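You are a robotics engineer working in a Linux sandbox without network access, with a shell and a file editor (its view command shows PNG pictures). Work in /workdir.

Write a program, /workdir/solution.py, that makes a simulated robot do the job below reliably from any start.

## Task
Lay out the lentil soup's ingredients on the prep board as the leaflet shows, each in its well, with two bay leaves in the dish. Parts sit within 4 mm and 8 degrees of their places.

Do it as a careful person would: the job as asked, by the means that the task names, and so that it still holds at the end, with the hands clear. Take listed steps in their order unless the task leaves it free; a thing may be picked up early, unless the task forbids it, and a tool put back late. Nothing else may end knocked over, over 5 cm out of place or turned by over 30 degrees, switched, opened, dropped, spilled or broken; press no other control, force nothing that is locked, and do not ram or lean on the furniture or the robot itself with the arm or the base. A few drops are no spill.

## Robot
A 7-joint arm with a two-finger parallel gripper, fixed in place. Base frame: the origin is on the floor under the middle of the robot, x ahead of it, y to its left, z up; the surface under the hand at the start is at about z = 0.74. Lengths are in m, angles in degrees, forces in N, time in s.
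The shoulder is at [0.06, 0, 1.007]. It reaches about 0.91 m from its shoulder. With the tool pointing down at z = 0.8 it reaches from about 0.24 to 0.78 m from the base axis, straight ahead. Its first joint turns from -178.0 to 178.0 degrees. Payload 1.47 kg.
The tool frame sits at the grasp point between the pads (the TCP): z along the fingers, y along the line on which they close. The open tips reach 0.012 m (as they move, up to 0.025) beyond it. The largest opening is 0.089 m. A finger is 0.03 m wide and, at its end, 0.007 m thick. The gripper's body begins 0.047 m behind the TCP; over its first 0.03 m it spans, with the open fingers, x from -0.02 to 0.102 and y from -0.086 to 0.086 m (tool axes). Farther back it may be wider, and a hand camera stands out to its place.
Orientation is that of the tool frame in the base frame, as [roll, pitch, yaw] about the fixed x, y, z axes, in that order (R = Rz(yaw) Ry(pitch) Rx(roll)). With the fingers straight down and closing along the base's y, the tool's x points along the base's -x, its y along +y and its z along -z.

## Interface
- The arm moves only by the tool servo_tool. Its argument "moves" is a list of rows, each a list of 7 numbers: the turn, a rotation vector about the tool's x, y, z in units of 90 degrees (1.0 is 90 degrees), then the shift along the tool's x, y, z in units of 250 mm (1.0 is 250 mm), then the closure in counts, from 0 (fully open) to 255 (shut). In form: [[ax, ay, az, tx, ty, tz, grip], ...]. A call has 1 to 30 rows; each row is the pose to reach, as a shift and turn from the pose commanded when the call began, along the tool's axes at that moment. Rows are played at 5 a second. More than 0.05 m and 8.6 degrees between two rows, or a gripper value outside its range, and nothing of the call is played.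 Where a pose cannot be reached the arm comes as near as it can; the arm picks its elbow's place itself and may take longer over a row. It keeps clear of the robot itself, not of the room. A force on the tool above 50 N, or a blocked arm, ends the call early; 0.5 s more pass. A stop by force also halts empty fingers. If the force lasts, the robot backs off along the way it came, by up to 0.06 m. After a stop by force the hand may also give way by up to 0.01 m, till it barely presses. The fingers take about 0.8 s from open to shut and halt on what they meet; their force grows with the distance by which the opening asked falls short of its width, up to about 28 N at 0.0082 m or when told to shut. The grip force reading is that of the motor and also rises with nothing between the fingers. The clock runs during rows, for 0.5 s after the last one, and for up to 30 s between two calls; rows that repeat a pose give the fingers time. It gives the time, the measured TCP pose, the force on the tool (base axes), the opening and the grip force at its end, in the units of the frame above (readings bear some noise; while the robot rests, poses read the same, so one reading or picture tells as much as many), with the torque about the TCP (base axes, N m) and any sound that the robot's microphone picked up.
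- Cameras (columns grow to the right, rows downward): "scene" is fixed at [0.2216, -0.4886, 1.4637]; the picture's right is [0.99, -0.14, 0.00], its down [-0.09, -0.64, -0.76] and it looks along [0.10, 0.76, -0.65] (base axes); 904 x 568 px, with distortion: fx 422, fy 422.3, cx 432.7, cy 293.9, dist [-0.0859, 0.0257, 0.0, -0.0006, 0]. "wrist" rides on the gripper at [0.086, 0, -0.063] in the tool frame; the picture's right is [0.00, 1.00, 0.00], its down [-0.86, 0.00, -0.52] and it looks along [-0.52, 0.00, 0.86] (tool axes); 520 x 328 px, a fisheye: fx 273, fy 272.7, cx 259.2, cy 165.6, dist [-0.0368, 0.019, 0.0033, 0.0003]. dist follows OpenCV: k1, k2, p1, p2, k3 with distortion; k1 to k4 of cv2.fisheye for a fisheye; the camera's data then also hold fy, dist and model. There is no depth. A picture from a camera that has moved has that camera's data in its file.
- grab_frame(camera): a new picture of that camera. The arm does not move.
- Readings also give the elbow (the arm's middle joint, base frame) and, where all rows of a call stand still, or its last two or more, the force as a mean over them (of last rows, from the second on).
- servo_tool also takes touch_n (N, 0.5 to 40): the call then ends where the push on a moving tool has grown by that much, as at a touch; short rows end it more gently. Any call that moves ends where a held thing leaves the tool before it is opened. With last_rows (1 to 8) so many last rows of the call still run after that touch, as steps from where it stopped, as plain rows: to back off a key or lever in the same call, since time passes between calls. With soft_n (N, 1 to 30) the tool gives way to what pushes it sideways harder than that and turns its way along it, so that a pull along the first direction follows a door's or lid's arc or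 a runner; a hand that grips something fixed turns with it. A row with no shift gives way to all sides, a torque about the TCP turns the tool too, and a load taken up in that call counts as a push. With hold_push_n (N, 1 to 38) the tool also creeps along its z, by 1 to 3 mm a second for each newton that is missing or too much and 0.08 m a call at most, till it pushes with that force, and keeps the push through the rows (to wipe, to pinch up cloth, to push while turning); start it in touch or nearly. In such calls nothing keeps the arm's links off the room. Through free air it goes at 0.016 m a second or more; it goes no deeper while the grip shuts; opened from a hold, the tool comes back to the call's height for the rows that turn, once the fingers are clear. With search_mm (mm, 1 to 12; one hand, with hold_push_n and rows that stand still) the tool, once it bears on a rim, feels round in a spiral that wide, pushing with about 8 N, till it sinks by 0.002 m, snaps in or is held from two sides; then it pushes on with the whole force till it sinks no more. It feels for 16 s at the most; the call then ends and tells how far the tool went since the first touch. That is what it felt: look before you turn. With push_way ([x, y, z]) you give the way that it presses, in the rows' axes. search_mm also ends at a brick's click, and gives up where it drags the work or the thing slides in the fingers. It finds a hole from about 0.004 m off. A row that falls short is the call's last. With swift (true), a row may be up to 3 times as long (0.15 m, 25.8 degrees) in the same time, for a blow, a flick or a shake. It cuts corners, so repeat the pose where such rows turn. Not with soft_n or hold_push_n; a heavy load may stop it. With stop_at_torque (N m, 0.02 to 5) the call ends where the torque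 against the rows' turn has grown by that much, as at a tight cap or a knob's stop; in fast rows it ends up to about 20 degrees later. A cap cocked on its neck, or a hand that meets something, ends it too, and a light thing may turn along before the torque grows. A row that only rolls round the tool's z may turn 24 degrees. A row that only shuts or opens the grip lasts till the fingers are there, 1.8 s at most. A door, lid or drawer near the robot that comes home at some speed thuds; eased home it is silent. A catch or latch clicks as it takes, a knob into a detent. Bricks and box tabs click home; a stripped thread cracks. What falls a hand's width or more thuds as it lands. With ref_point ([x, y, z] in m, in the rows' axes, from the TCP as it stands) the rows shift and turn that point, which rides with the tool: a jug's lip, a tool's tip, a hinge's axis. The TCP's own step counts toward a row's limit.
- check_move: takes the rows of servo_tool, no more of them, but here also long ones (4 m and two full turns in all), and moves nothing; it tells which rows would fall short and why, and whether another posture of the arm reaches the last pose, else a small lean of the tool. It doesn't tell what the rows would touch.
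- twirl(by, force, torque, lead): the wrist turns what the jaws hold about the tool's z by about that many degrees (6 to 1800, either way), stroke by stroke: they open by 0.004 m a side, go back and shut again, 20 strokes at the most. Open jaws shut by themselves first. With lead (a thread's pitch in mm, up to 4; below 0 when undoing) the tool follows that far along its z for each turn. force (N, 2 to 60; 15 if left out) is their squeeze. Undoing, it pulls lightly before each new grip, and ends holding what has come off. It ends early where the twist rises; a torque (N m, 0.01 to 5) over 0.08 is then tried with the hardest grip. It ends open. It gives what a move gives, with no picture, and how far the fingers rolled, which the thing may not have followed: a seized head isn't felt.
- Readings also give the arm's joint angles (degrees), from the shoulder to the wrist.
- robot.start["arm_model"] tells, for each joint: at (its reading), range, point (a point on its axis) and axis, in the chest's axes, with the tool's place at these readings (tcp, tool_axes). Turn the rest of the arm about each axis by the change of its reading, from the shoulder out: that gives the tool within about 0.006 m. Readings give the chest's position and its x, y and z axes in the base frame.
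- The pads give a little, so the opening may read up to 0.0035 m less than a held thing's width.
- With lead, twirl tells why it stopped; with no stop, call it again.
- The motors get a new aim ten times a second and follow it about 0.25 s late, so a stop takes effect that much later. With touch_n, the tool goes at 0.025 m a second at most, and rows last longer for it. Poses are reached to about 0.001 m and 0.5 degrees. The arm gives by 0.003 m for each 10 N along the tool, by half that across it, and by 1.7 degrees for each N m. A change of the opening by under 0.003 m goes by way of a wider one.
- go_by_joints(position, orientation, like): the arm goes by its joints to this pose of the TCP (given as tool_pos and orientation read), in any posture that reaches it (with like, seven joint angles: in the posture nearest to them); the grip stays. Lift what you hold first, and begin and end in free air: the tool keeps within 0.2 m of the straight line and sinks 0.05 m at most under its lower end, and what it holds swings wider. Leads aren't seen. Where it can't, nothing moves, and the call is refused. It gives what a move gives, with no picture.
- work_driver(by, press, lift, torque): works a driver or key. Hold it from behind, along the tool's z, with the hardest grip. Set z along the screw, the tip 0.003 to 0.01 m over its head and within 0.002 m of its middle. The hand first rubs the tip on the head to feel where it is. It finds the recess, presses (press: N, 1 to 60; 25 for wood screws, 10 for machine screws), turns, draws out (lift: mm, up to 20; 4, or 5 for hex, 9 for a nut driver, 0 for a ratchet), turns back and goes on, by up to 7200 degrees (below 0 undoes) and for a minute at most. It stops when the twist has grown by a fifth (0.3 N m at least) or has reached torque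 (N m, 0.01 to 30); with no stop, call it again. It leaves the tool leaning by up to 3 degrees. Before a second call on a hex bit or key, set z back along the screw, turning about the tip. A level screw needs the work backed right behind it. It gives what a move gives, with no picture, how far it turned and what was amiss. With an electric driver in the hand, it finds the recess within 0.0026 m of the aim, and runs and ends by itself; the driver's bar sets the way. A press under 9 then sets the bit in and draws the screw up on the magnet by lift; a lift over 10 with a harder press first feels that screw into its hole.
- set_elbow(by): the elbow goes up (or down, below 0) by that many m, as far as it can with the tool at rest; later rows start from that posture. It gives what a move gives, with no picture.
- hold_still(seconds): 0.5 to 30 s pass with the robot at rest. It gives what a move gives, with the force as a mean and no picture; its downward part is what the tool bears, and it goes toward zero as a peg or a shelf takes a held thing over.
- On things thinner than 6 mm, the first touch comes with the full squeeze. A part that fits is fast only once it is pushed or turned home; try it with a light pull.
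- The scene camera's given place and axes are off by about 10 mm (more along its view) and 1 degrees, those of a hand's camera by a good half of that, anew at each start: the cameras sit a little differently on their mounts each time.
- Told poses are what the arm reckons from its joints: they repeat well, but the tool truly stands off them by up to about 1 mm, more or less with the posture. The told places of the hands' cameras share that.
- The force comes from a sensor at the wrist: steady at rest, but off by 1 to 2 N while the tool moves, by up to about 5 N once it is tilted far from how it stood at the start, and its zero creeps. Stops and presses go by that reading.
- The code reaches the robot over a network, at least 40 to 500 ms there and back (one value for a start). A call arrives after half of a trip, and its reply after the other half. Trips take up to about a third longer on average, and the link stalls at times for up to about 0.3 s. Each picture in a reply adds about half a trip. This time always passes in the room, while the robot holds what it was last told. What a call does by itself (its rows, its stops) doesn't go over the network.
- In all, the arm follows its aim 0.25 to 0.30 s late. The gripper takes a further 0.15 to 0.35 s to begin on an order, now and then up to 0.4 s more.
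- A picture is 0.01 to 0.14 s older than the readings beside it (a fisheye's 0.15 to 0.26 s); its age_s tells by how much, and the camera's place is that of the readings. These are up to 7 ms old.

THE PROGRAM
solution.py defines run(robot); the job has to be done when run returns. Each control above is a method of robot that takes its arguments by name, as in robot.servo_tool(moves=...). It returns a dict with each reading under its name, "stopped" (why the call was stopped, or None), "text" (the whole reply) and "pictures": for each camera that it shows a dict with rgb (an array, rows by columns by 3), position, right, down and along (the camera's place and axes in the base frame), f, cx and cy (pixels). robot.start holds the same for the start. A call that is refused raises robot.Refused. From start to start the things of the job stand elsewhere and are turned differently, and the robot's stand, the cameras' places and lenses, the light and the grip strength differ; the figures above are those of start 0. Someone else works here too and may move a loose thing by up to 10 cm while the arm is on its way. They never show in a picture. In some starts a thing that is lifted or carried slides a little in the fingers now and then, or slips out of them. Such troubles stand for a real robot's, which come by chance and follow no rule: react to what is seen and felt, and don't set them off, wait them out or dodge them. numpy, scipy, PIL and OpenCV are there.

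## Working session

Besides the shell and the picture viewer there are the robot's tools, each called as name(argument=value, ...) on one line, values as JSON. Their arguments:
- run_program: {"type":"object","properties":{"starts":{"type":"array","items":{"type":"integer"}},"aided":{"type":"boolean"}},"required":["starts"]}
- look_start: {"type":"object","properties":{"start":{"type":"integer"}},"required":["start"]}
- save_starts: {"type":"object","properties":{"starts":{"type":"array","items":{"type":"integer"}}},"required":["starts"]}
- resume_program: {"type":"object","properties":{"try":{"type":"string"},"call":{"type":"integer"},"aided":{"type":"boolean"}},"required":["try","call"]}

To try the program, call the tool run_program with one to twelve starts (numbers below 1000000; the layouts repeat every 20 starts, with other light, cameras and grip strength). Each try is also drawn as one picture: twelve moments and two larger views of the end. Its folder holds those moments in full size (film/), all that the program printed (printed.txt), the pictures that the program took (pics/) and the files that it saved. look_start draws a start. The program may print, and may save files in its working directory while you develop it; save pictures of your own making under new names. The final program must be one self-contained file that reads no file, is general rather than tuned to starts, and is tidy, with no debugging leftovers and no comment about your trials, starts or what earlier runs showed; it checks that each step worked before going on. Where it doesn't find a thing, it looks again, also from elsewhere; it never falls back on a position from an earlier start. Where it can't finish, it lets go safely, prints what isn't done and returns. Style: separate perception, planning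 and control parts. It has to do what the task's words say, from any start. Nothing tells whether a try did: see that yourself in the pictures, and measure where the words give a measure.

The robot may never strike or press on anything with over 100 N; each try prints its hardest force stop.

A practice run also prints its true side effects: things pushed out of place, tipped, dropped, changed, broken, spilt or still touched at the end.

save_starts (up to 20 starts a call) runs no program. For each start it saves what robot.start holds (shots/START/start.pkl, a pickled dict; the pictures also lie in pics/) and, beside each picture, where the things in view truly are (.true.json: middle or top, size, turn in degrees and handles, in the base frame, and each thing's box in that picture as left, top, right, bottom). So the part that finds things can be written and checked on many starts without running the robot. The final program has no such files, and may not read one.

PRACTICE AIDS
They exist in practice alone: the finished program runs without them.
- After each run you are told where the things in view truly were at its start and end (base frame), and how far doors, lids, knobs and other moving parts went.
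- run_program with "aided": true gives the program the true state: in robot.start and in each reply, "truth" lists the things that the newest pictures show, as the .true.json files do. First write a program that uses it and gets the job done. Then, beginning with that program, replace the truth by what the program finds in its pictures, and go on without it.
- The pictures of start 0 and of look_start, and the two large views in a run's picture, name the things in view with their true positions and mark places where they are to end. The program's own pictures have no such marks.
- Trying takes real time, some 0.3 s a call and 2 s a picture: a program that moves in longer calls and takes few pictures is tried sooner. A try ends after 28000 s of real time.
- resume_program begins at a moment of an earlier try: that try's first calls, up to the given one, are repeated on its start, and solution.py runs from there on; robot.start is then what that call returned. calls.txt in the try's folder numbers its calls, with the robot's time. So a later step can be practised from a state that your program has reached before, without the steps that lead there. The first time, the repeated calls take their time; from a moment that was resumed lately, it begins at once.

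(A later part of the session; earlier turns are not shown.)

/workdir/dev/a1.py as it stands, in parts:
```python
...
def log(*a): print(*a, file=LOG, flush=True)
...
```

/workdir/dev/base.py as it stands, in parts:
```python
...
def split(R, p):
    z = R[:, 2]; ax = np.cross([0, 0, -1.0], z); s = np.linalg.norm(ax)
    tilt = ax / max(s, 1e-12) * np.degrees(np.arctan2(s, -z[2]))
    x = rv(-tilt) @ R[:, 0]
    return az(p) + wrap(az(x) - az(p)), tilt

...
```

run_program(starts=[104,106,108,109,111,112,113,114,115,117,118,119], aided=true)

```text
start 104: the program ran to its end; ended at 290 s after 201 calls; force stops 0; side effects: none; picture: runs/010_start104/film.png
truly, at the start (base frame, m): prep board middle [0.528, 0.222, 0.762], turned -45.0 degrees; sausage link middle [0.199, 0.452, 0.766], turned 41.0 degrees; squash quarter middle [0.415, 0.491, 0.772], turned -37.0 degrees; baby potato middle [0.219, 0.374, 0.772], turned 25.0 degrees; baby potato middle [0.293, 0.334, 0.772], turned 60.0 degrees; pearl onion middle [0.323, 0.568, 0.778], turned -25.0 degrees; salad tomato middle [0.323, 0.434, 0.774], turned -45.0 degrees; lentil jar middle [0.786, 0.119, 0.795], turned -45.0 degrees; oregano tin middle [0.829, -0.036, 0.771], turned -45.0 degrees; cumin tin middle [0.712, 0.059, 0.771], turned -45.0 degrees; coriander tin middle [0.853, 0.059, 0.771], turned -45.0 degrees; herb dish middle [0.643, -0.034, 0.766], turned -45.0 degrees; fresh bay leaf middle [0.708, -0.121, 0.787], turned -50.0 degrees; fresh bay leaf middle [0.736, -0.15, 0.787], turned -50.0 degrees
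truly, at the end (base frame, m): prep board middle [0.528, 0.222, 0.762], turned -45.0 degrees; sausage link middle [0.399, 0.235, 0.774], turned -44.0 degrees; squash quarter middle [0.489, 0.144, 0.78], turned -45.0 degrees; baby potato middle [0.538, 0.22, 0.78], turned -45.0 degrees; baby potato middle [0.595, 0.179, 0.78], turned -45.0 degrees; pearl onion middle [0.432, 0.317, 0.786], turned -45.0 degrees; salad tomato middle [0.485, 0.265, 0.782], turned -45.0 degrees; lentil jar middle [0.491, 0.376, 0.803], turned -52.0 degrees; oregano tin middle [0.551, 0.316, 0.779], turned -85.0 degrees; cumin tin middle [0.604, 0.263, 0.779], turned -45.0 degrees; coriander tin middle [0.657, 0.209, 0.779], turned -45.0 degrees; herb dish middle [0.568, 0.083, 0.774], turned -44.0 degrees; fresh bay leaf middle [0.575, 0.089, 0.766], turned -49.0 degrees; fresh bay leaf middle [0.559, 0.074, 0.766], turned -48.0 degrees; slate board middle [0.528, 0.222, 0.759], turned -45.0 degrees; recipe leaflet middle [0.753, 0.425, 0.873], turned -46.0 degrees

start 106: the program ran to its end; ended at 309 s after 209 calls; force stops 0; side effects: none; picture: runs/010_start106/film.png
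truly, at the start (base frame, m): prep board middle [0.528, 0.222, 0.762], turned -45.0 degrees; sausage link middle [0.199, 0.452, 0.766], turned 41.0 degrees; squash quarter middle [0.415, 0.491, 0.772], turned -37.0 degrees; baby potato middle [0.219, 0.374, 0.772], turned 25.0 degrees; baby potato middle [0.293, 0.334, 0.772], turned 60.0 degrees; pearl onion middle [0.323, 0.568, 0.778], turned -25.0 degrees; salad tomato middle [0.323, 0.434, 0.774], turned -45.0 degrees; lentil jar middle [0.786, 0.119, 0.795], turned -45.0 degrees; oregano tin middle [0.829, -0.036, 0.771], turned -45.0 degrees; cumin tin middle [0.712, 0.059, 0.771], turned -45.0 degrees; coriander tin middle [0.853, 0.059, 0.771], turned -45.0 degrees; herb dish middle [0.643, -0.034, 0.766], turned -45.0 degrees; fresh bay leaf middle [0.708, -0.121, 0.787], turned -50.0 degrees; fresh bay leaf middle [0.736, -0.15, 0.787], turned -50.0 degrees; slate board middle [0.528, 0.222, 0.759], turned -45.0 degrees
truly, at the end (base frame, m): prep board middle [0.528, 0.222, 0.762], turned -45.0 degrees; sausage link middle [0.4, 0.234, 0.774], turned -45.0 degrees; squash quarter middle [0.489, 0.144, 0.78], turned -45.0 degrees; baby potato middle [0.537, 0.221, 0.78], turned -48.0 degrees; baby potato middle [0.595, 0.178, 0.78], turned -45.0 degrees; pearl onion middle [0.433, 0.318, 0.786], turned -45.0 degrees; salad tomato middle [0.484, 0.265, 0.782], turned -45.0 degrees; lentil jar middle [0.491, 0.375, 0.803], turned -45.0 degrees; oregano tin middle [0.551, 0.315, 0.779], turned -85.0 degrees; cumin tin middle [0.604, 0.263, 0.779], turned -46.0 degrees; coriander tin middle [0.657, 0.21, 0.779], turned -45.0 degrees; herb dish middle [0.568, 0.082, 0.774], turned -44.0 degrees;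 fresh bay leaf middle [0.572, 0.092, 0.766], turned -47.0 degrees; fresh bay leaf middle [0.557, 0.077, 0.766], turned -45.0 degrees; slate board middle [0.528, 0.222, 0.759], turned -45.0 degrees; recipe leaflet middle [0.789, 0.393, 0.873], turned -46.0 degrees

start 108: the program ran to its end; ended at 272 s after 200 calls; force stops 0; side effects: none; picture: runs/010_start108/film.png
truly, at the start (base frame, m): prep board middle [0.528, 0.222, 0.762], turned -45.0 degrees; sausage link middle [0.199, 0.452, 0.766], turned 41.0 degrees; squash quarter middle [0.415, 0.491, 0.772], turned -37.0 degrees; baby potato middle [0.219, 0.374, 0.772], turned 25.0 degrees; baby potato middle [0.293, 0.334, 0.772], turned 60.0 degrees; pearl onion middle [0.323, 0.568, 0.778], turned -25.0 degrees; salad tomato middle [0.323, 0.434, 0.774], turned -45.0 degrees; lentil jar middle [0.786, 0.119, 0.795], turned -45.0 degrees; oregano tin middle [0.829, -0.036, 0.771], turned -45.0 degrees; cumin tin middle [0.712, 0.059, 0.771], turned -45.0 degrees; coriander tin middle [0.853, 0.059, 0.771], turned -45.0 degrees; herb dish middle [0.643, -0.034, 0.766], turned -45.0 degrees; fresh bay leaf middle [0.708, -0.121, 0.787], turned -50.0 degrees; fresh bay leaf middle [0.736, -0.15, 0.787], turned -50.0 degrees; slate board middle [0.528, 0.222, 0.759], turned -45.0 degrees
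truly, at the end (base frame, m): prep board middle [0.528, 0.222, 0.762], turned -45.0 degrees; sausage link middle [0.401, 0.236, 0.774], turned -45.0 degrees; squash quarter middle [0.489, 0.144, 0.78], turned -45.0 degrees; baby potato middle [0.537, 0.221, 0.78], turned -45.0 degrees; baby potato middle [0.593, 0.179, 0.78], turned -45.0 degrees; pearl onion middle [0.432, 0.318, 0.786], turned -46.0 degrees; salad tomato middle [0.484, 0.265, 0.782], turned -45.0 degrees; lentil jar middle [0.492, 0.375, 0.803], turned -45.0 degrees; oregano tin middle [0.55, 0.316, 0.779], turned -85.0 degrees; cumin tin middle [0.603, 0.262, 0.779], turned -45.0 degrees; coriander tin middle [0.657, 0.209, 0.779], turned -45.0 degrees; herb dish middle [0.568, 0.082, 0.774], turned -45.0 degrees; fresh bay leaf middle [0.574, 0.089, 0.766], turned -48.0 degrees; fresh bay leaf middle [0.56, 0.073, 0.766], turned -47.0 degrees; slate board middle [0.528, 0.222, 0.759], turned -45.0 degrees; recipe leaflet middle [0.759, 0.409, 0.873], turned -46.0 degrees

start 109: the program ran to its end; ended at 362 s after 203 calls; force stops 0; side effects: none; picture: runs/010_start109/film.png
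truly, at the start (base frame, m): prep board middle [0.528, 0.222, 0.762], turned -45.0 degrees; sausage link middle [0.199, 0.452, 0.766], turned 41.0 degrees; squash quarter middle [0.415, 0.491, 0.772], turned -37.0 degrees; baby potato middle [0.219, 0.374, 0.772], turned 25.0 degrees; baby potato middle [0.293, 0.334, 0.772], turned 60.0 degrees; pearl onion middle [0.323, 0.568, 0.778], turned -25.0 degrees; salad tomato middle [0.323, 0.434, 0.774], turned -45.0 degrees; lentil jar middle [0.786, 0.119, 0.795], turned -45.0 degrees; oregano tin middle [0.829, -0.036, 0.771], turned -45.0 degrees; cumin tin middle [0.712, 0.059, 0.771], turned -45.0 degrees; coriander tin middle [0.853, 0.059, 0.771], turned -45.0 degrees; herb dish middle [0.643, -0.034, 0.766], turned -45.0 degrees; fresh bay leaf middle [0.708, -0.121, 0.787], turned -50.0 degrees; fresh bay leaf middle [0.736, -0.15, 0.787], turned -50.0 degrees
truly, at the end (base frame, m): prep board middle [0.528, 0.222, 0.762], turned -45.0 degrees; sausage link middle [0.399, 0.234, 0.774], turned -45.0 degrees; squash quarter middle [0.489, 0.144, 0.78], turned -45.0 degrees; baby potato middle [0.537, 0.221, 0.78], turned -45.0 degrees; baby potato middle [0.595, 0.177, 0.78], turned -45.0 degrees; pearl onion middle [0.433, 0.317, 0.786], turned -45.0 degrees; salad tomato middle [0.485, 0.265, 0.782], turned -44.0 degrees; lentil jar middle [0.491, 0.375, 0.803], turned -45.0 degrees; oregano tin middle [0.551, 0.315, 0.779], turned -85.0 degrees; cumin tin middle [0.603, 0.263, 0.779], turned -44.0 degrees; coriander tin middle [0.658, 0.21, 0.779], turned -44.0 degrees; herb dish middle [0.568, 0.083, 0.774], turned -42.0 degrees; fresh bay leaf middle [0.573, 0.092, 0.766], turned -49.0 degrees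; fresh bay leaf middle [0.561, 0.073, 0.766], turned -50.0 degrees; slate board middle [0.528, 0.222, 0.759], turned -45.0 degrees; recipe leaflet middle [0.732, 0.451, 0.873], turned -43.0 degrees

start 111: the program ran to its end; ended at 278 s after 202 calls; force stops 0; side effects: none; picture: runs/010_start111/film.png
truly, at the start (base frame, m): prep board middle [0.528, 0.222, 0.762], turned -45.0 degrees; sausage link middle [0.199, 0.452, 0.766], turned 41.0 degrees; squash quarter middle [0.415, 0.491, 0.772], turned -37.0 degrees; baby potato middle [0.219, 0.374, 0.772], turned 25.0 degrees; baby potato middle [0.293, 0.334, 0.772], turned 60.0 degrees; pearl onion middle [0.323, 0.568, 0.778], turned -25.0 degrees; salad tomato middle [0.323, 0.434, 0.774], turned -45.0 degrees; lentil jar middle [0.786, 0.119, 0.795], turned -45.0 degrees; oregano tin middle [0.829, -0.036, 0.771], turned -45.0 degrees; cumin tin middle [0.712, 0.059, 0.771], turned -45.0 degrees; coriander tin middle [0.853, 0.059, 0.771], turned -45.0 degrees; herb dish middle [0.643, -0.034, 0.766], turned -45.0 degrees; fresh bay leaf middle [0.708, -0.121, 0.787], turned -50.0 degrees; fresh bay leaf middle [0.736, -0.15, 0.787], turned -50.0 degrees
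truly, at the end (base frame, m): prep board middle [0.528, 0.222, 0.762], turned -45.0 degrees; sausage link middle [0.401, 0.234, 0.774], turned -45.0 degrees; squash quarter middle [0.489, 0.144, 0.78], turned -45.0 degrees; baby potato middle [0.538, 0.22, 0.78], turned -45.0 degrees; baby potato middle [0.594, 0.179, 0.78], turned -45.0 degrees; pearl onion middle [0.432, 0.318, 0.786], turned -45.0 degrees; salad tomato middle [0.483, 0.266, 0.782], turned -45.0 degrees; lentil jar middle [0.491, 0.376, 0.803], turned -45.0 degrees; oregano tin middle [0.55, 0.316, 0.779], turned -85.0 degrees; cumin tin middle [0.604, 0.262, 0.779], turned -45.0 degrees; coriander tin middle [0.657, 0.209, 0.779], turned -45.0 degrees; herb dish middle [0.568, 0.082, 0.774], turned -45.0 degrees; fresh bay leaf middle [0.575, 0.09, 0.766], turned -50.0 degrees; fresh bay leaf middle [0.561, 0.073, 0.766], turned -50.0 degrees; slate board middle [0.528, 0.222, 0.759], turned -45.0 degrees; recipe leaflet middle [0.705, 0.471, 0.873], turned -47.0 degrees

start 112: the program ran to its end; ended at 282 s after 200 calls; force stops 0; side effects: none; picture: runs/010_start112/film.png
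truly, at the start (base frame, m): prep board middle [0.528, 0.222, 0.762], turned -45.0 degrees; sausage link middle [0.199, 0.452, 0.766], turned 41.0 degrees; squash quarter middle [0.415, 0.491, 0.772], turned -37.0 degrees; baby potato middle [0.219, 0.374, 0.772], turned 25.0 degrees; baby potato middle [0.293, 0.334, 0.772], turned 60.0 degrees; pearl onion middle [0.323, 0.568, 0.778], turned -25.0 degrees; salad tomato middle [0.323, 0.434, 0.774], turned -45.0 degrees; lentil jar middle [0.786, 0.119, 0.795], turned -45.0 degrees; oregano tin middle [0.829, -0.036, 0.771], turned -45.0 degrees; cumin tin middle [0.712, 0.059, 0.771], turned -45.0 degrees; coriander tin middle [0.853, 0.059, 0.771], turned -45.0 degrees; herb dish middle [0.643, -0.034, 0.766], turned -45.0 degrees; fresh bay leaf middle [0.708, -0.121, 0.787], turned -50.0 degrees; fresh bay leaf middle [0.736, -0.15, 0.787], turned -50.0 degrees; slate board middle [0.528, 0.222, 0.759], turned -45.0 degrees; paprika tin middle [0.772, 0.013, 0.771], turned -45.0 degrees
truly, at the end (base frame, m): prep board middle [0.528, 0.222, 0.762], turned -45.0 degrees; sausage link middle [0.4, 0.235, 0.774], turned -45.0 degrees; squash quarter middle [0.489, 0.144, 0.78], turned -45.0 degrees; baby potato middle [0.537, 0.222, 0.78], turned -45.0 degrees; baby potato middle [0.593, 0.179, 0.78], turned -45.0 degrees; pearl onion middle [0.433, 0.318, 0.786], turned -45.0 degrees; salad tomato middle [0.485, 0.266, 0.782], turned -45.0 degrees; lentil jar middle [0.49, 0.375, 0.803], turned -45.0 degrees; oregano tin middle [0.55, 0.316, 0.779], turned -85.0 degrees; cumin tin middle [0.603, 0.263, 0.779], turned -45.0 degrees; coriander tin middle [0.657, 0.21, 0.779], turned -45.0 degrees;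 herb dish middle [0.568, 0.082, 0.774], turned -43.0 degrees; fresh bay leaf middle [0.575, 0.09, 0.766], turned -50.0 degrees; fresh bay leaf middle [0.56, 0.074, 0.766], turned -51.0 degrees; slate board middle [0.528, 0.222, 0.759], turned -45.0 degrees; recipe leaflet middle [0.747, 0.44, 0.873], turned -48.0 degrees

start 113: the program ran to its end; ended at 323 s after 212 calls; force stops 0; side effects: none; picture: runs/010_start113/film.png
truly, at the start (base frame, m): prep board middle [0.528, 0.222, 0.762], turned -45.0 degrees; sausage link middle [0.199, 0.452, 0.766], turned 41.0 degrees; squash quarter middle [0.415, 0.491, 0.772], turned -37.0 degrees; baby potato middle [0.219, 0.374, 0.772], turned 25.0 degrees; baby potato middle [0.293, 0.334, 0.772], turned 60.0 degrees; pearl onion middle [0.323, 0.568, 0.778], turned -25.0 degrees; salad tomato middle [0.323, 0.434, 0.774], turned -45.0 degrees; lentil jar middle [0.786, 0.119, 0.795], turned -45.0 degrees; oregano tin middle [0.829, -0.036, 0.771], turned -45.0 degrees; cumin tin middle [0.712, 0.059, 0.771], turned -45.0 degrees; herb dish middle [0.643, -0.034, 0.766], turned -45.0 degrees; fresh bay leaf middle [0.708, -0.121, 0.787], turned -50.0 degrees; fresh bay leaf middle [0.736, -0.15, 0.787], turned -50.0 degrees; slate board middle [0.528, 0.222, 0.759], turned -45.0 degrees
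truly, at the end (base frame, m): prep board middle [0.528, 0.222, 0.762], turned -45.0 degrees; sausage link middle [0.4, 0.234, 0.774], turned -45.0 degrees; squash quarter middle [0.488, 0.144, 0.78], turned -45.0 degrees; baby potato middle [0.536, 0.222, 0.78], turned -45.0 degrees; baby potato middle [0.595, 0.177, 0.78], turned -45.0 degrees; pearl onion middle [0.433, 0.317, 0.786], turned -45.0 degrees; salad tomato middle [0.485, 0.265, 0.782], turned -44.0 degrees; lentil jar middle [0.492, 0.375, 0.803], turned -41.0 degrees; oregano tin middle [0.551, 0.315, 0.779], turned -85.0 degrees; cumin tin middle [0.605, 0.262, 0.779], turned -45.0 degrees; coriander tin middle [0.657, 0.209, 0.779], turned -45.0 degrees; herb dish middle [0.568, 0.082, 0.774], turned -49.0 degrees; fresh bay leaf middle [0.575, 0.088, 0.766], turned -49.0 degrees; fresh bay leaf middle [0.558, 0.074, 0.766], turned -49.0 degrees; slate board middle [0.528, 0.222, 0.759], turned -45.0 degrees; recipe leaflet middle [0.721, 0.465, 0.873], turned -48.0 degrees

start 114: the program ran to its end; ended at 260 s after 197 calls; force stops 0; side effects: none; picture: runs/010_start114/film.png
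truly, at the start (base frame, m): prep board middle [0.528, 0.222, 0.762], turned -45.0 degrees; sausage link middle [0.199, 0.452, 0.766], turned 41.0 degrees; squash quarter middle [0.415, 0.491, 0.772], turned -37.0 degrees; baby potato middle [0.219, 0.374, 0.772], turned 25.0 degrees; baby potato middle [0.293, 0.334, 0.772], turned 60.0 degrees; pearl onion middle [0.323, 0.568, 0.778], turned -25.0 degrees; salad tomato middle [0.323, 0.434, 0.774], turned -45.0 degrees; lentil jar middle [0.786, 0.119, 0.795], turned -45.0 degrees; oregano tin middle [0.829, -0.036, 0.771], turned -45.0 degrees; cumin tin middle [0.712, 0.059, 0.771], turned -45.0 degrees; coriander tin middle [0.853, 0.059, 0.771], turned -45.0 degrees; herb dish middle [0.643, -0.034, 0.766], turned -45.0 degrees; fresh bay leaf middle [0.708, -0.121, 0.787], turned -50.0 degrees; fresh bay leaf middle [0.736, -0.15, 0.787], turned -50.0 degrees
truly, at the end (base frame, m): prep board middle [0.528, 0.222, 0.762], turned -45.0 degrees; sausage link middle [0.399, 0.234, 0.774], turned -45.0 degrees; squash quarter middle [0.489, 0.143, 0.78], turned -46.0 degrees; baby potato middle [0.537, 0.221, 0.78], turned -45.0 degrees; baby potato middle [0.594, 0.178, 0.78], turned -45.0 degrees; pearl onion middle [0.432, 0.318, 0.786], turned -45.0 degrees; salad tomato middle [0.484, 0.266, 0.782], turned -45.0 degrees; lentil jar middle [0.49, 0.376, 0.803], turned -46.0 degrees; oregano tin middle [0.55, 0.316, 0.779], turned -75.0 degrees; cumin tin middle [0.604, 0.262, 0.779], turned -45.0 degrees; coriander tin middle [0.656, 0.21, 0.779], turned -45.0 degrees; herb dish middle [0.568, 0.082, 0.774], turned -44.0 degrees; fresh bay leaf middle [0.574, 0.089, 0.766], turned -52.0 degrees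; fresh bay leaf middle [0.56, 0.074, 0.766], turned -50.0 degrees; slate board middle [0.528, 0.222, 0.759], turned -45.0 degrees; recipe leaflet middle [0.75, 0.431, 0.873], turned -43.0 degrees

start 115: the program ran to its end; ended at 342 s after 196 calls; force stops 0; side effects: none; picture: runs/010_start115/film.png
truly, at the start (base frame, m): prep board middle [0.542, 0.224, 0.762], turned -45.0 degrees; sausage link middle [0.213, 0.454, 0.766], turned 41.0 degrees; squash quarter middle [0.429, 0.493, 0.772], turned -37.0 degrees; baby potato middle [0.232, 0.376, 0.772], turned 25.0 degrees; baby potato middle [0.307, 0.336, 0.772], turned 60.0 degrees; pearl onion middle [0.336, 0.57, 0.778], turned -25.0 degrees; salad tomato middle [0.337, 0.436, 0.774], turned -45.0 degrees; lentil jar middle [0.801, 0.122, 0.795], turned -45.0 degrees; oregano tin middle [0.844, -0.033, 0.771], turned -45.0 degrees; cumin tin middle [0.727, 0.062, 0.771], turned -45.0 degrees; coriander tin middle [0.868, 0.062, 0.771], turned -45.0 degrees; herb dish middle [0.658, -0.031, 0.766], turned -45.0 degrees; fresh bay leaf middle [0.723, -0.118, 0.787], turned -50.0 degrees; fresh bay leaf middle [0.751, -0.146, 0.787], turned -49.0 degrees; slate board middle [0.542, 0.224, 0.759], turned -45.0 degrees; paprika tin middle [0.787, 0.016, 0.771], turned -45.0 degrees
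truly, at the end (base frame, m): prep board middle [0.542, 0.224, 0.762], turned -45.0 degrees; sausage link middle [0.415, 0.238, 0.774], turned -45.0 degrees; squash quarter middle [0.503, 0.146, 0.78], turned -45.0 degrees; baby potato middle [0.552, 0.223, 0.78], turned -45.0 degrees; baby potato middle [0.609, 0.179, 0.78], turned -45.0 degrees; pearl onion middle [0.447, 0.319, 0.786], turned -45.0 degrees; salad tomato middle [0.497, 0.268, 0.782], turned -45.0 degrees; lentil jar middle [0.505, 0.377, 0.803], turned -44.0 degrees; oregano tin middle [0.564, 0.317, 0.779], turned 62.0 degrees; cumin tin middle [0.618, 0.266, 0.779], turned -51.0 degrees; coriander tin middle [0.671, 0.212, 0.779], turned -45.0 degrees; herb dish middle [0.583, 0.085, 0.774], turned -45.0 degrees; fresh bay leaf middle [0.589, 0.092, 0.766], turned -50.0 degrees; fresh bay leaf middle [0.573, 0.077, 0.766], turned -50.0 degrees; slate board middle [0.542, 0.224, 0.759], turned -45.0 degrees; recipe leaflet middle [0.743, 0.437, 0.873], turned -45.0 degrees

start 117: the program ran to its end; ended at 276 s after 198 calls; force stops 0; side effects: none; picture: runs/010_start117/film.png
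truly, at the start (base frame, m): prep board middle [0.528, 0.222, 0.762], turned -45.0 degrees; sausage link middle [0.199, 0.452, 0.766], turned 41.0 degrees; squash quarter middle [0.415, 0.491, 0.772], turned -37.0 degrees; baby potato middle [0.218, 0.374, 0.772], turned 25.0 degrees; baby potato middle [0.293, 0.334, 0.772], turned 60.0 degrees; pearl onion middle [0.323, 0.568, 0.778], turned -25.0 degrees; salad tomato middle [0.323, 0.434, 0.774], turned -45.0 degrees; lentil jar middle [0.786, 0.119, 0.795], turned -45.0 degrees; oregano tin middle [0.829, -0.036, 0.771], turned -45.0 degrees; cumin tin middle [0.712, 0.059, 0.771], turned -45.0 degrees; coriander tin middle [0.853, 0.059, 0.771], turned -45.0 degrees; herb dish middle [0.643, -0.034, 0.766], turned -45.0 degrees; fresh bay leaf middle [0.708, -0.121, 0.787], turned -50.0 degrees; fresh bay leaf middle [0.736, -0.149, 0.787], turned -50.0 degrees
truly, at the end (base frame, m): prep board middle [0.528, 0.222, 0.762], turned -45.0 degrees; sausage link middle [0.4, 0.234, 0.774], turned -45.0 degrees; squash quarter middle [0.488, 0.144, 0.78], turned -45.0 degrees; baby potato middle [0.538, 0.221, 0.78], turned -45.0 degrees; baby potato middle [0.595, 0.178, 0.78], turned -44.0 degrees; pearl onion middle [0.432, 0.318, 0.786], turned -45.0 degrees; salad tomato middle [0.485, 0.266, 0.782], turned -45.0 degrees; lentil jar middle [0.49, 0.376, 0.803], turned -45.0 degrees; oregano tin middle [0.55, 0.316, 0.779], turned -75.0 degrees; cumin tin middle [0.604, 0.263, 0.779], turned -45.0 degrees; coriander tin middle [0.657, 0.209, 0.779], turned -45.0 degrees; herb dish middle [0.568, 0.083, 0.774], turned -45.0 degrees; fresh bay leaf middle [0.575, 0.089, 0.766], turned -48.0 degrees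; fresh bay leaf middle [0.559, 0.074, 0.766], turned -50.0 degrees; slate board middle [0.528, 0.222, 0.759], turned -45.0 degrees; recipe leaflet middle [0.775, 0.399, 0.873], turned -43.0 degrees

start 118: the program ran to its end; ended at 263 s after 202 calls; force stops 0; side effects: none; picture: runs/010_start118/film.png
truly, at the start (base frame, m): prep board middle [0.528, 0.222, 0.762], turned -45.0 degrees; sausage link middle [0.199, 0.452, 0.766], turned 41.0 degrees; squash quarter middle [0.415, 0.491, 0.772], turned -37.0 degrees; baby potato middle [0.219, 0.374, 0.772], turned 25.0 degrees; baby potato middle [0.293, 0.334, 0.772], turned 60.0 degrees; pearl onion middle [0.323, 0.568, 0.778], turned -25.0 degrees; salad tomato middle [0.323, 0.434, 0.774], turned -45.0 degrees; lentil jar middle [0.786, 0.119, 0.795], turned -45.0 degrees; oregano tin middle [0.829, -0.036, 0.771], turned -45.0 degrees; cumin tin middle [0.712, 0.059, 0.771], turned -45.0 degrees; coriander tin middle [0.853, 0.059, 0.771], turned -45.0 degrees; herb dish middle [0.643, -0.034, 0.766], turned -45.0 degrees; fresh bay leaf middle [0.708, -0.121, 0.787], turned -50.0 degrees; fresh bay leaf middle [0.736, -0.15, 0.787], turned -50.0 degrees
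truly, at the end (base frame, m): prep board middle [0.528, 0.222, 0.762], turned -45.0 degrees; sausage link middle [0.4, 0.234, 0.774], turned -45.0 degrees; squash quarter middle [0.489, 0.144, 0.78], turned -45.0 degrees; baby potato middle [0.538, 0.221, 0.78], turned -45.0 degrees; baby potato middle [0.595, 0.179, 0.78], turned -45.0 degrees; pearl onion middle [0.432, 0.318, 0.786], turned -45.0 degrees; salad tomato middle [0.484, 0.266, 0.782], turned -45.0 degrees; lentil jar middle [0.49, 0.375, 0.803], turned -45.0 degrees; oregano tin middle [0.552, 0.315, 0.779], turned -85.0 degrees; cumin tin middle [0.604, 0.262, 0.779], turned -45.0 degrees; coriander tin middle [0.658, 0.209, 0.779], turned -45.0 degrees; herb dish middle [0.568, 0.083, 0.774], turned -45.0 degrees; fresh bay leaf middle [0.575, 0.09, 0.766], turned -49.0 degrees; fresh bay leaf middle [0.561, 0.074, 0.766], turned -51.0 degrees; slate board middle [0.528, 0.222, 0.759], turned -45.0 degrees; recipe leaflet middle [0.76, 0.418, 0.873], turned -46.0 degrees

start 119: the program ran to its end; ended at 272 s after 198 calls; force stops 0; side effects: none; picture: runs/010_start119/film.png
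truly, at the start (base frame, m): prep board middle [0.528, 0.222, 0.762], turned -45.0 degrees; sausage link middle [0.199, 0.452, 0.766], turned 41.0 degrees; squash quarter middle [0.415, 0.491, 0.772], turned -37.0 degrees; baby potato middle [0.218, 0.374, 0.772], turned 25.0 degrees; baby potato middle [0.293, 0.334, 0.772], turned 60.0 degrees; pearl onion middle [0.323, 0.568, 0.778], turned -25.0 degrees; salad tomato middle [0.323, 0.434, 0.774], turned -45.0 degrees; lentil jar middle [0.786, 0.119, 0.795], turned -45.0 degrees; oregano tin middle [0.829, -0.036, 0.771], turned -45.0 degrees; cumin tin middle [0.712, 0.059, 0.771], turned -45.0 degrees; coriander tin middle [0.853, 0.059, 0.771], turned -45.0 degrees; herb dish middle [0.643, -0.034, 0.766], turned -45.0 degrees; fresh bay leaf middle [0.708, -0.121, 0.787], turned -50.0 degrees; fresh bay leaf middle [0.736, -0.149, 0.787], turned -50.0 degrees
truly, at the end (base frame, m): prep board middle [0.528, 0.222, 0.762], turned -45.0 degrees; sausage link middle [0.4, 0.235, 0.774], turned -45.0 degrees; squash quarter middle [0.497, 0.225, 0.791], turned -49.0 degrees; baby potato middle [0.541, 0.22, 0.78], turned -45.0 degrees; baby potato middle [0.594, 0.179, 0.78], turned -45.0 degrees; pearl onion middle [0.432, 0.318, 0.786], turned -45.0 degrees; salad tomato middle [0.484, 0.266, 0.782], turned -45.0 degrees; lentil jar middle [0.492, 0.376, 0.803], turned -46.0 degrees; oregano tin middle [0.553, 0.313, 0.785], turned -96.0 degrees; cumin tin middle [0.604, 0.263, 0.779], turned -45.0 degrees; coriander tin middle [0.656, 0.209, 0.779], turned -45.0 degrees; herb dish middle [0.569, 0.083, 0.774], turned -45.0 degrees; fresh bay leaf middle [0.575, 0.089, 0.766], turned -50.0 degrees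; fresh bay leaf middle [0.557, 0.075, 0.766], turned -48.0 degrees; slate board middle [0.528, 0.222, 0.759], turned -45.0 degrees; recipe leaflet middle [0.744, 0.446, 0.873], turned -45.0 degrees
```

```bash
cd /workdir; cat > dev/slides.py <<'EOF'
import re,glob,sys,numpy as np
for f in sorted(glob.glob(f'/workdir/runs/{sys.argv[1]}_*/log.txt')):
    out=[];cur=None;ref=None;n=0
    for l in open(f):
        if 'attempt' in l: cur=l.split()[0]+l.split()[1][:3];n=0
        if 'plan' in l:
            n+=1
            if n>1: out.append(cur+' REPLAN')
        if re.search('MOVED|LOST|!!|fallen|no grip',l): out.append(cur and cur+' '+l.strip()[:130])
        m=re.match(r'\s+(\w+) [\d.]+ w .*\] (-?\d+) (\d+) inhand \[(.*)\]',l)
        if m:
            v=np.array(m[4].split(),float)
            if m[1]=='shut': ref=v;t0=int(m[3])
            if m[1] in('lift','over') and (np.linalg.norm(v-ref)>2.2 or abs(int(m[3])-t0)>2 and 'fresh' not in cur): out.append(f'{cur}:{m[1]} {np.round(v-ref,1)} tilt{m[3]}')
            if m[1]=='left' and int(m[3])>5: out.append(f'{cur}:left tilt{m[3]}')
    print(f.split('/')[3],out)
EOF
python3 dev/slides.py 010
```

```text
010_start104 ['lentiljar:over [-0.8 -0.7  2.7] tilt0']
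010_start106 ["saladtom !! 115.3 ['stopped in row 1: the held thing left the tool; the commanded pose is now the measured one']", "saladtom !! 117.3 ['stopped in row 1: the held thing left the tool; the commanded pose is now the measured one']", 'saladtom:lift [-1.3 -0.9 34.8] tilt0', 'saladtom:over [-1.3 -0.9 34.8] tilt0', 'saladtom LOST stopped in row 1: the held thing left the tool; the commanded pose is now the measured one', 'freshbay:over [-0.2  0.7  4.3] tilt42', "freshbay !! 297.3 ['heard: thud']", 'freshbay:over [-0.3  1.3  5.1] tilt42']
010_start108 ['sausagelin:left tilt11']
010_start109 ['coriandertin REPLAN', 'freshbay:over [-0.4  1.   4.9] tilt42']
010_start111 []
010_start112 ['sausagelin:left tilt11']
010_start113 ['coriandertin REPLAN', "saladtom !! 120.8 ['stopped in row 1: the held thing left the tool; the commanded pose is now the measured one']", 'saladtom:lift [ 1.2 -1.3 35.2] tilt0', 'saladtom:over [ 1.2 -1.3 35.2] tilt0', 'saladtom LOST stopped in row 1: the held thing left the tool; the commanded pose is now the measured one', 'babypot:over [0.1 1.3 1.8] tilt5']
010_start114 []
010_start115 ['lentiljar:over [-2.8 -0.2  8.4] tilt4', 'oreganotin:over [-1.1  0.3  3.6] tilt0', 'sausagelin:left tilt11']
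010_start117 []
010_start118 []
010_start119 ['coriandertin REPLAN', 'coriandertin REPLAN', 'oreganotin:left tilt25', "squashqua !! 194.5 ['stopped in row 9: the held thing left the tool; the commanded pose is now the measured one']", 'squashqua:over [12.7 34.8 85.6] tilt98', 'squashqua LOST stopped in row 9: the held thing left the tool; the commanded pose is now the measured one', 'squashqua fallen', 'freshbay:over [-1.2  0.7  4.6] tilt42']
```

```bash
cd /workdir; ls; ls dev runs; cat dev/p0_geom.py dev/p3_plan.py
```

```text
__pycache__
dev
pics
runs
shots
solution.py
start0
v
dev:
a1.py
base.py
cal1.py
cal16.npy
cam.py
ds.py
e1.py
e2.py
e3.py
e4.py
e5.py
exp.py
p0_geom.py
p3_plan.py
slides.py

runs:
002_start8
003_start4
004_start4
005_start16
006_start2
007_start16
008_start0
009_start1
009_start10
009_start2
009_start3
009_start5
009_start7
010_start104
010_start106
010_start108
010_start109
010_start111
010_start112
010_start113
010_start114
010_start115
010_start117
010_start118
010_start119
import cv2
import numpy as np
from scipy.spatial.transform import Rotation

# =============================================================================
# Geometry.  Poses are 4 x 4 matrices; lengths are in m and angles in degrees.
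# =============================================================================

MM = 0.001
EX, EY, EZ = np.eye(3)


def unit(v):
    return v / np.maximum(np.linalg.norm(v, axis=-1, keepdims=True), 1e-12)


def turn(vector):
    """The rotation matrix of a rotation vector."""
    return Rotation.from_rotvec(np.asarray(vector, float), degrees=True).as_matrix()


def turn_vector(matrix):
    return Rotation.from_matrix(matrix).as_rotvec(degrees=True)


def pose(position=(0, 0, 0), rotation=None, yaw=0.0):
    matrix = np.eye(4)
    matrix[:3, :3] = turn(EZ * yaw) if rotation is None else rotation
    matrix[:3, 3] = position
    return matrix


def inverse(matrix):
    return np.linalg.inv(matrix)


def apply(matrix, points):
    return np.asarray(points, float) @ matrix[:3, :3].T + matrix[:3, 3]


def shifted(matrix, shift):
    return pose(matrix[:3, 3] + shift, matrix[:3, :3])


def wrap(angle):
    return (angle + 180.0) % 360.0 - 180.0


def bearing(v):
    return np.degrees(np.arctan2(v[..., 1], v[..., 0]))


def heading(angle):
    return np.array([np.cos(np.radians(angle)), np.sin(np.radians(angle)), 0.0])


def angle_between(a, b):
    return np.degrees(np.arccos(np.clip(np.sum(unit(a) * unit(b), -1), -1, 1)))


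def gap(a, b):
    """How far two poses are apart: distance and angle."""
    return np.linalg.norm(a[:3, 3] - b[:3, 3]), np.linalg.norm(turn_vector(a[:3, :3].T @ b[:3, :3]))


FINGERS_DOWN = np.diag([1.0, -1.0, -1.0])


def hand_rotation(spin, lean=0.0, toward=0.0):
    """Fingers down, camera on the side of the bearing spin; then the fingers lean toward a bearing."""
    return turn(np.cross(heading(toward), EZ) * lean) @ turn(EZ * spin) @ FINGERS_DOWN


def wrist_roll(tools):
    """The roll of the wrist that tool poses ask for; 0 with the camera facing the arm's base from beyond."""
    x, z = tools[..., :3, 0], tools[..., :3, 2]
    level = x[..., :2] + z[..., :2] * (x[..., 2] / (1 - z[..., 2]))[..., None]
    return wrap(bearing(level) - bearing(tools[..., :2, 3]))


def blend(a, b, shares):
    """Tool poses from a to b, rolling the way that keeps the wrist off its stops."""
    ends = []
    for tool in (a, b):
        z = tool[:3, 2]
        ends.append(np.r_[tool[:3, 3], unit(np.cross(-EZ, z)) * angle_between(-EZ, z),
                          bearing(tool[:3, 3]) + wrist_roll(tool)])
    states = ends[0] + np.outer(shares, ends[1] - ends[0])
    return np.array([pose(s[:3], turn(s[3:6]) @ turn(EZ * s[6]) @ FINGERS_DOWN) for s in states])


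def path_steps(a, b, shift, angle):
    """Tool poses from a (left out) to b, no farther apart than this shift and angle."""
    probe = blend(a, b, np.linspace(0, 1, 9))
    distance, sweep = np.sum([gap(p, q) for p, q in zip(probe, probe[1:])], 0)
    count = int(np.ceil(max(1, distance / shift, sweep / angle)))
    return blend(a, b, np.arange(1, count + 1) / count)


# =============================================================================
# Planning: what the hand can reach, what it would touch, and how to hold a thing.
# =============================================================================

FULL_OPENING = 0.0888
FINGER_HALF_WIDTH = 0.015


def tip_reach(opening):
    """How far the fingertips stand beyond the TCP; the fingers swing on links of 55 mm."""
    return np.sqrt(0.055 ** 2 - (opening / 2 - 0.009) ** 2) - 0.030


def hand_boxes(opening):
    """The hand as boxes (low corner, high corner) in the tool frame; the fingers come first."""
    tip, pad = tip_reach(opening), opening / 2
    boxes = []
    for half_width, thickness, near, far in ((0.015, 0.0075, 0.0, 0.018), (0.015, 0.014, 0.018, 0.038),
                                             (0.017, 0.026, 0.038, 0.052), (0.017, 0.036, 0.052, 0.070)):
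        boxes.append(((-half_width, pad, tip - far), (half_width, pad + thickness, tip - near)))
        boxes.append(((-half_width, -pad - thickness, tip - far), (half_width, -pad, tip - near)))
    knuckle = min(pad + 0.049, 0.087)
    boxes += [((-0.008, -knuckle, -0.100), (0.008, knuckle, tip - 0.062)),
              ((-0.024, -0.054, -0.090), (0.024, 0.054, -0.047)),
              ((-0.042, -0.054, -0.290), (0.042, 0.054, -0.090)),
              ((-0.058, -0.020, -0.140), (-0.020, 0.020, -0.078)),
              ((0.068, -0.020, -0.095), (0.112, 0.020, -0.052))]
    return np.array(boxes)


def hand_points(opening):
    """Points on the edges and faces of the hand."""
    points = []
    for low, high in hand_boxes(opening):
        spacing = 0.016 if high[2] > -0.085 else 0.05
        axes = [np.linspace(a, b, int(np.ceil((b - a) / spacing)) + 1) for a, b in zip(low, high)]
        grid = np.stack(np.meshgrid(*axes), -1).reshape(-1, 3)
        points.append(grid[np.any((grid == low) | (grid == high), axis=1)])
    return np.vstack(points)


class Block:
    """An obstacle: an upright prism with rounded corners, solid from its top down."""

    def __init__(self, frame, half, top, corner=0.0):
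        self.into = inverse(frame)[:2]
        self.half, self.top, self.corner = np.array(half) - corner, top, corner

    def distance(self, points):
        q = np.abs(points @ self.into[:, :3].T + self.into[:, 3]) - self.half
        side = np.hypot(*np.maximum(q, 0).T).T + np.minimum(q.max(-1), 0) - self.corner
        over = points[..., 2] - self.top
        return np.hypot(np.maximum(side, 0), np.maximum(over, 0)) + np.minimum(np.maximum(side, over), 0)


class Slope:
    """An obstacle: all that lies behind a plane and under a height."""

    def __init__(self, point, normal, top):
        self.point, self.normal, self.top = point, normal, top

    def distance(self, points):
        return np.maximum((points - self.point) @ self.normal, points[..., 2] - self.top)


def clearance(tools, points, obstacles):
    """For each tool pose, the least distance of these points of the tool frame from the obstacles."""
    placed = np.einsum("nij,kj->nki", tools[:, :3, :3], points) + tools[:, None, :3, 3]
    return np.min([o.distance(placed).min(1) for o in obstacles], axis=0)


class Reach:
    """The arm's reach, from the model of its joints."""

    def __init__(self, start):
        model = start["arm_model"]
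        axes, origin = np.array(start["chest axes"]).T, np.array(start["chest position"])
        self.at, self.limits = np.array(model["at"]), np.array(model["range"])
        self.points = np.array(model["point"]) @ axes.T + origin
        self.axes = unit(np.array(model["axis"]) @ axes.T)
        self.tool = tool_pose(start)
        self.shoulder, elbow, wrist = self.points[[1, 3, 5]]
        self.length = np.linalg.norm(elbow - self.shoulder) + np.linalg.norm(wrist - elbow)
        offset = apply(inverse(self.tool), wrist)
        self.behind, self.aside = -offset[2], np.hypot(*offset[:2])

    def spare(self, tools):
        """By how much the arm could still stretch at these tool poses."""
        z = tools[..., :3, 2]
        arm = tools[..., :3, 3] - self.behind * z - self.shoulder
        along = np.sum(arm * z, -1)
        across = np.sqrt(np.maximum(np.sum(arm * arm, -1) - along ** 2, 0))
        return self.length - np.hypot(along, across - self.aside)

    def strain(self, tools):
        """A cost that grows near the limits of the arm and is infinite beyond them."""
        spare, roll = self.spare(tools), np.abs(wrist_roll(tools))
        lean = angle_between(tools[..., :3, 2], -EZ)
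        cost = np.maximum(0.035 - spare, 0) / 0.015 + np.maximum(roll - 115, 0) / 20 + (lean / 25) ** 2
        return np.where((spare > 0.008) & (roll < 158) & (lean < 62), cost, np.inf)

    def posture(self, tool):
        """Joint angles for a tool pose, with the elbow up and over the line to the tool."""
        joints = np.array([bearing(tool[:3, 3]), 10, 0, 100, 0, 70, -wrist_roll(tool)], float)
        for _ in range(60):
            chain, points, axes = np.eye(4), [], []
            for point, axis, angle in zip(self.points, self.axes, joints - self.at):
                points.append(apply(chain, point))
                axes.append(chain[:3, :3] @ axis)
                rotation = turn(axis * angle)
                chain = chain @ pose(point - rotation @ point, rotation)
            now = chain @ self.tool
            error = np.r_[tool[:3, 3] - now[:3, 3], 0.3 * np.radians(turn_vector(tool[:3, :3] @ now[:3, :3].T))]
            jacobian = np.vstack([np.cross(axes, now[:3, 3] - points).T, 0.3 * np.transpose(axes)])
            jacobian[:, 2] = 0
            step = jacobian.T @ np.linalg.solve(jacobian @ jacobian.T + 1e-4 * np.eye(6), error)
            joints = np.clip(joints + np.clip(np.degrees(step), -20, 20), *self.limits.T)
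        return joints


def tool_pose(reading):
    return pose(reading["tool_pos"], Rotation.from_euler("xyz", reading["orientation"], degrees=True).as_matrix())
```

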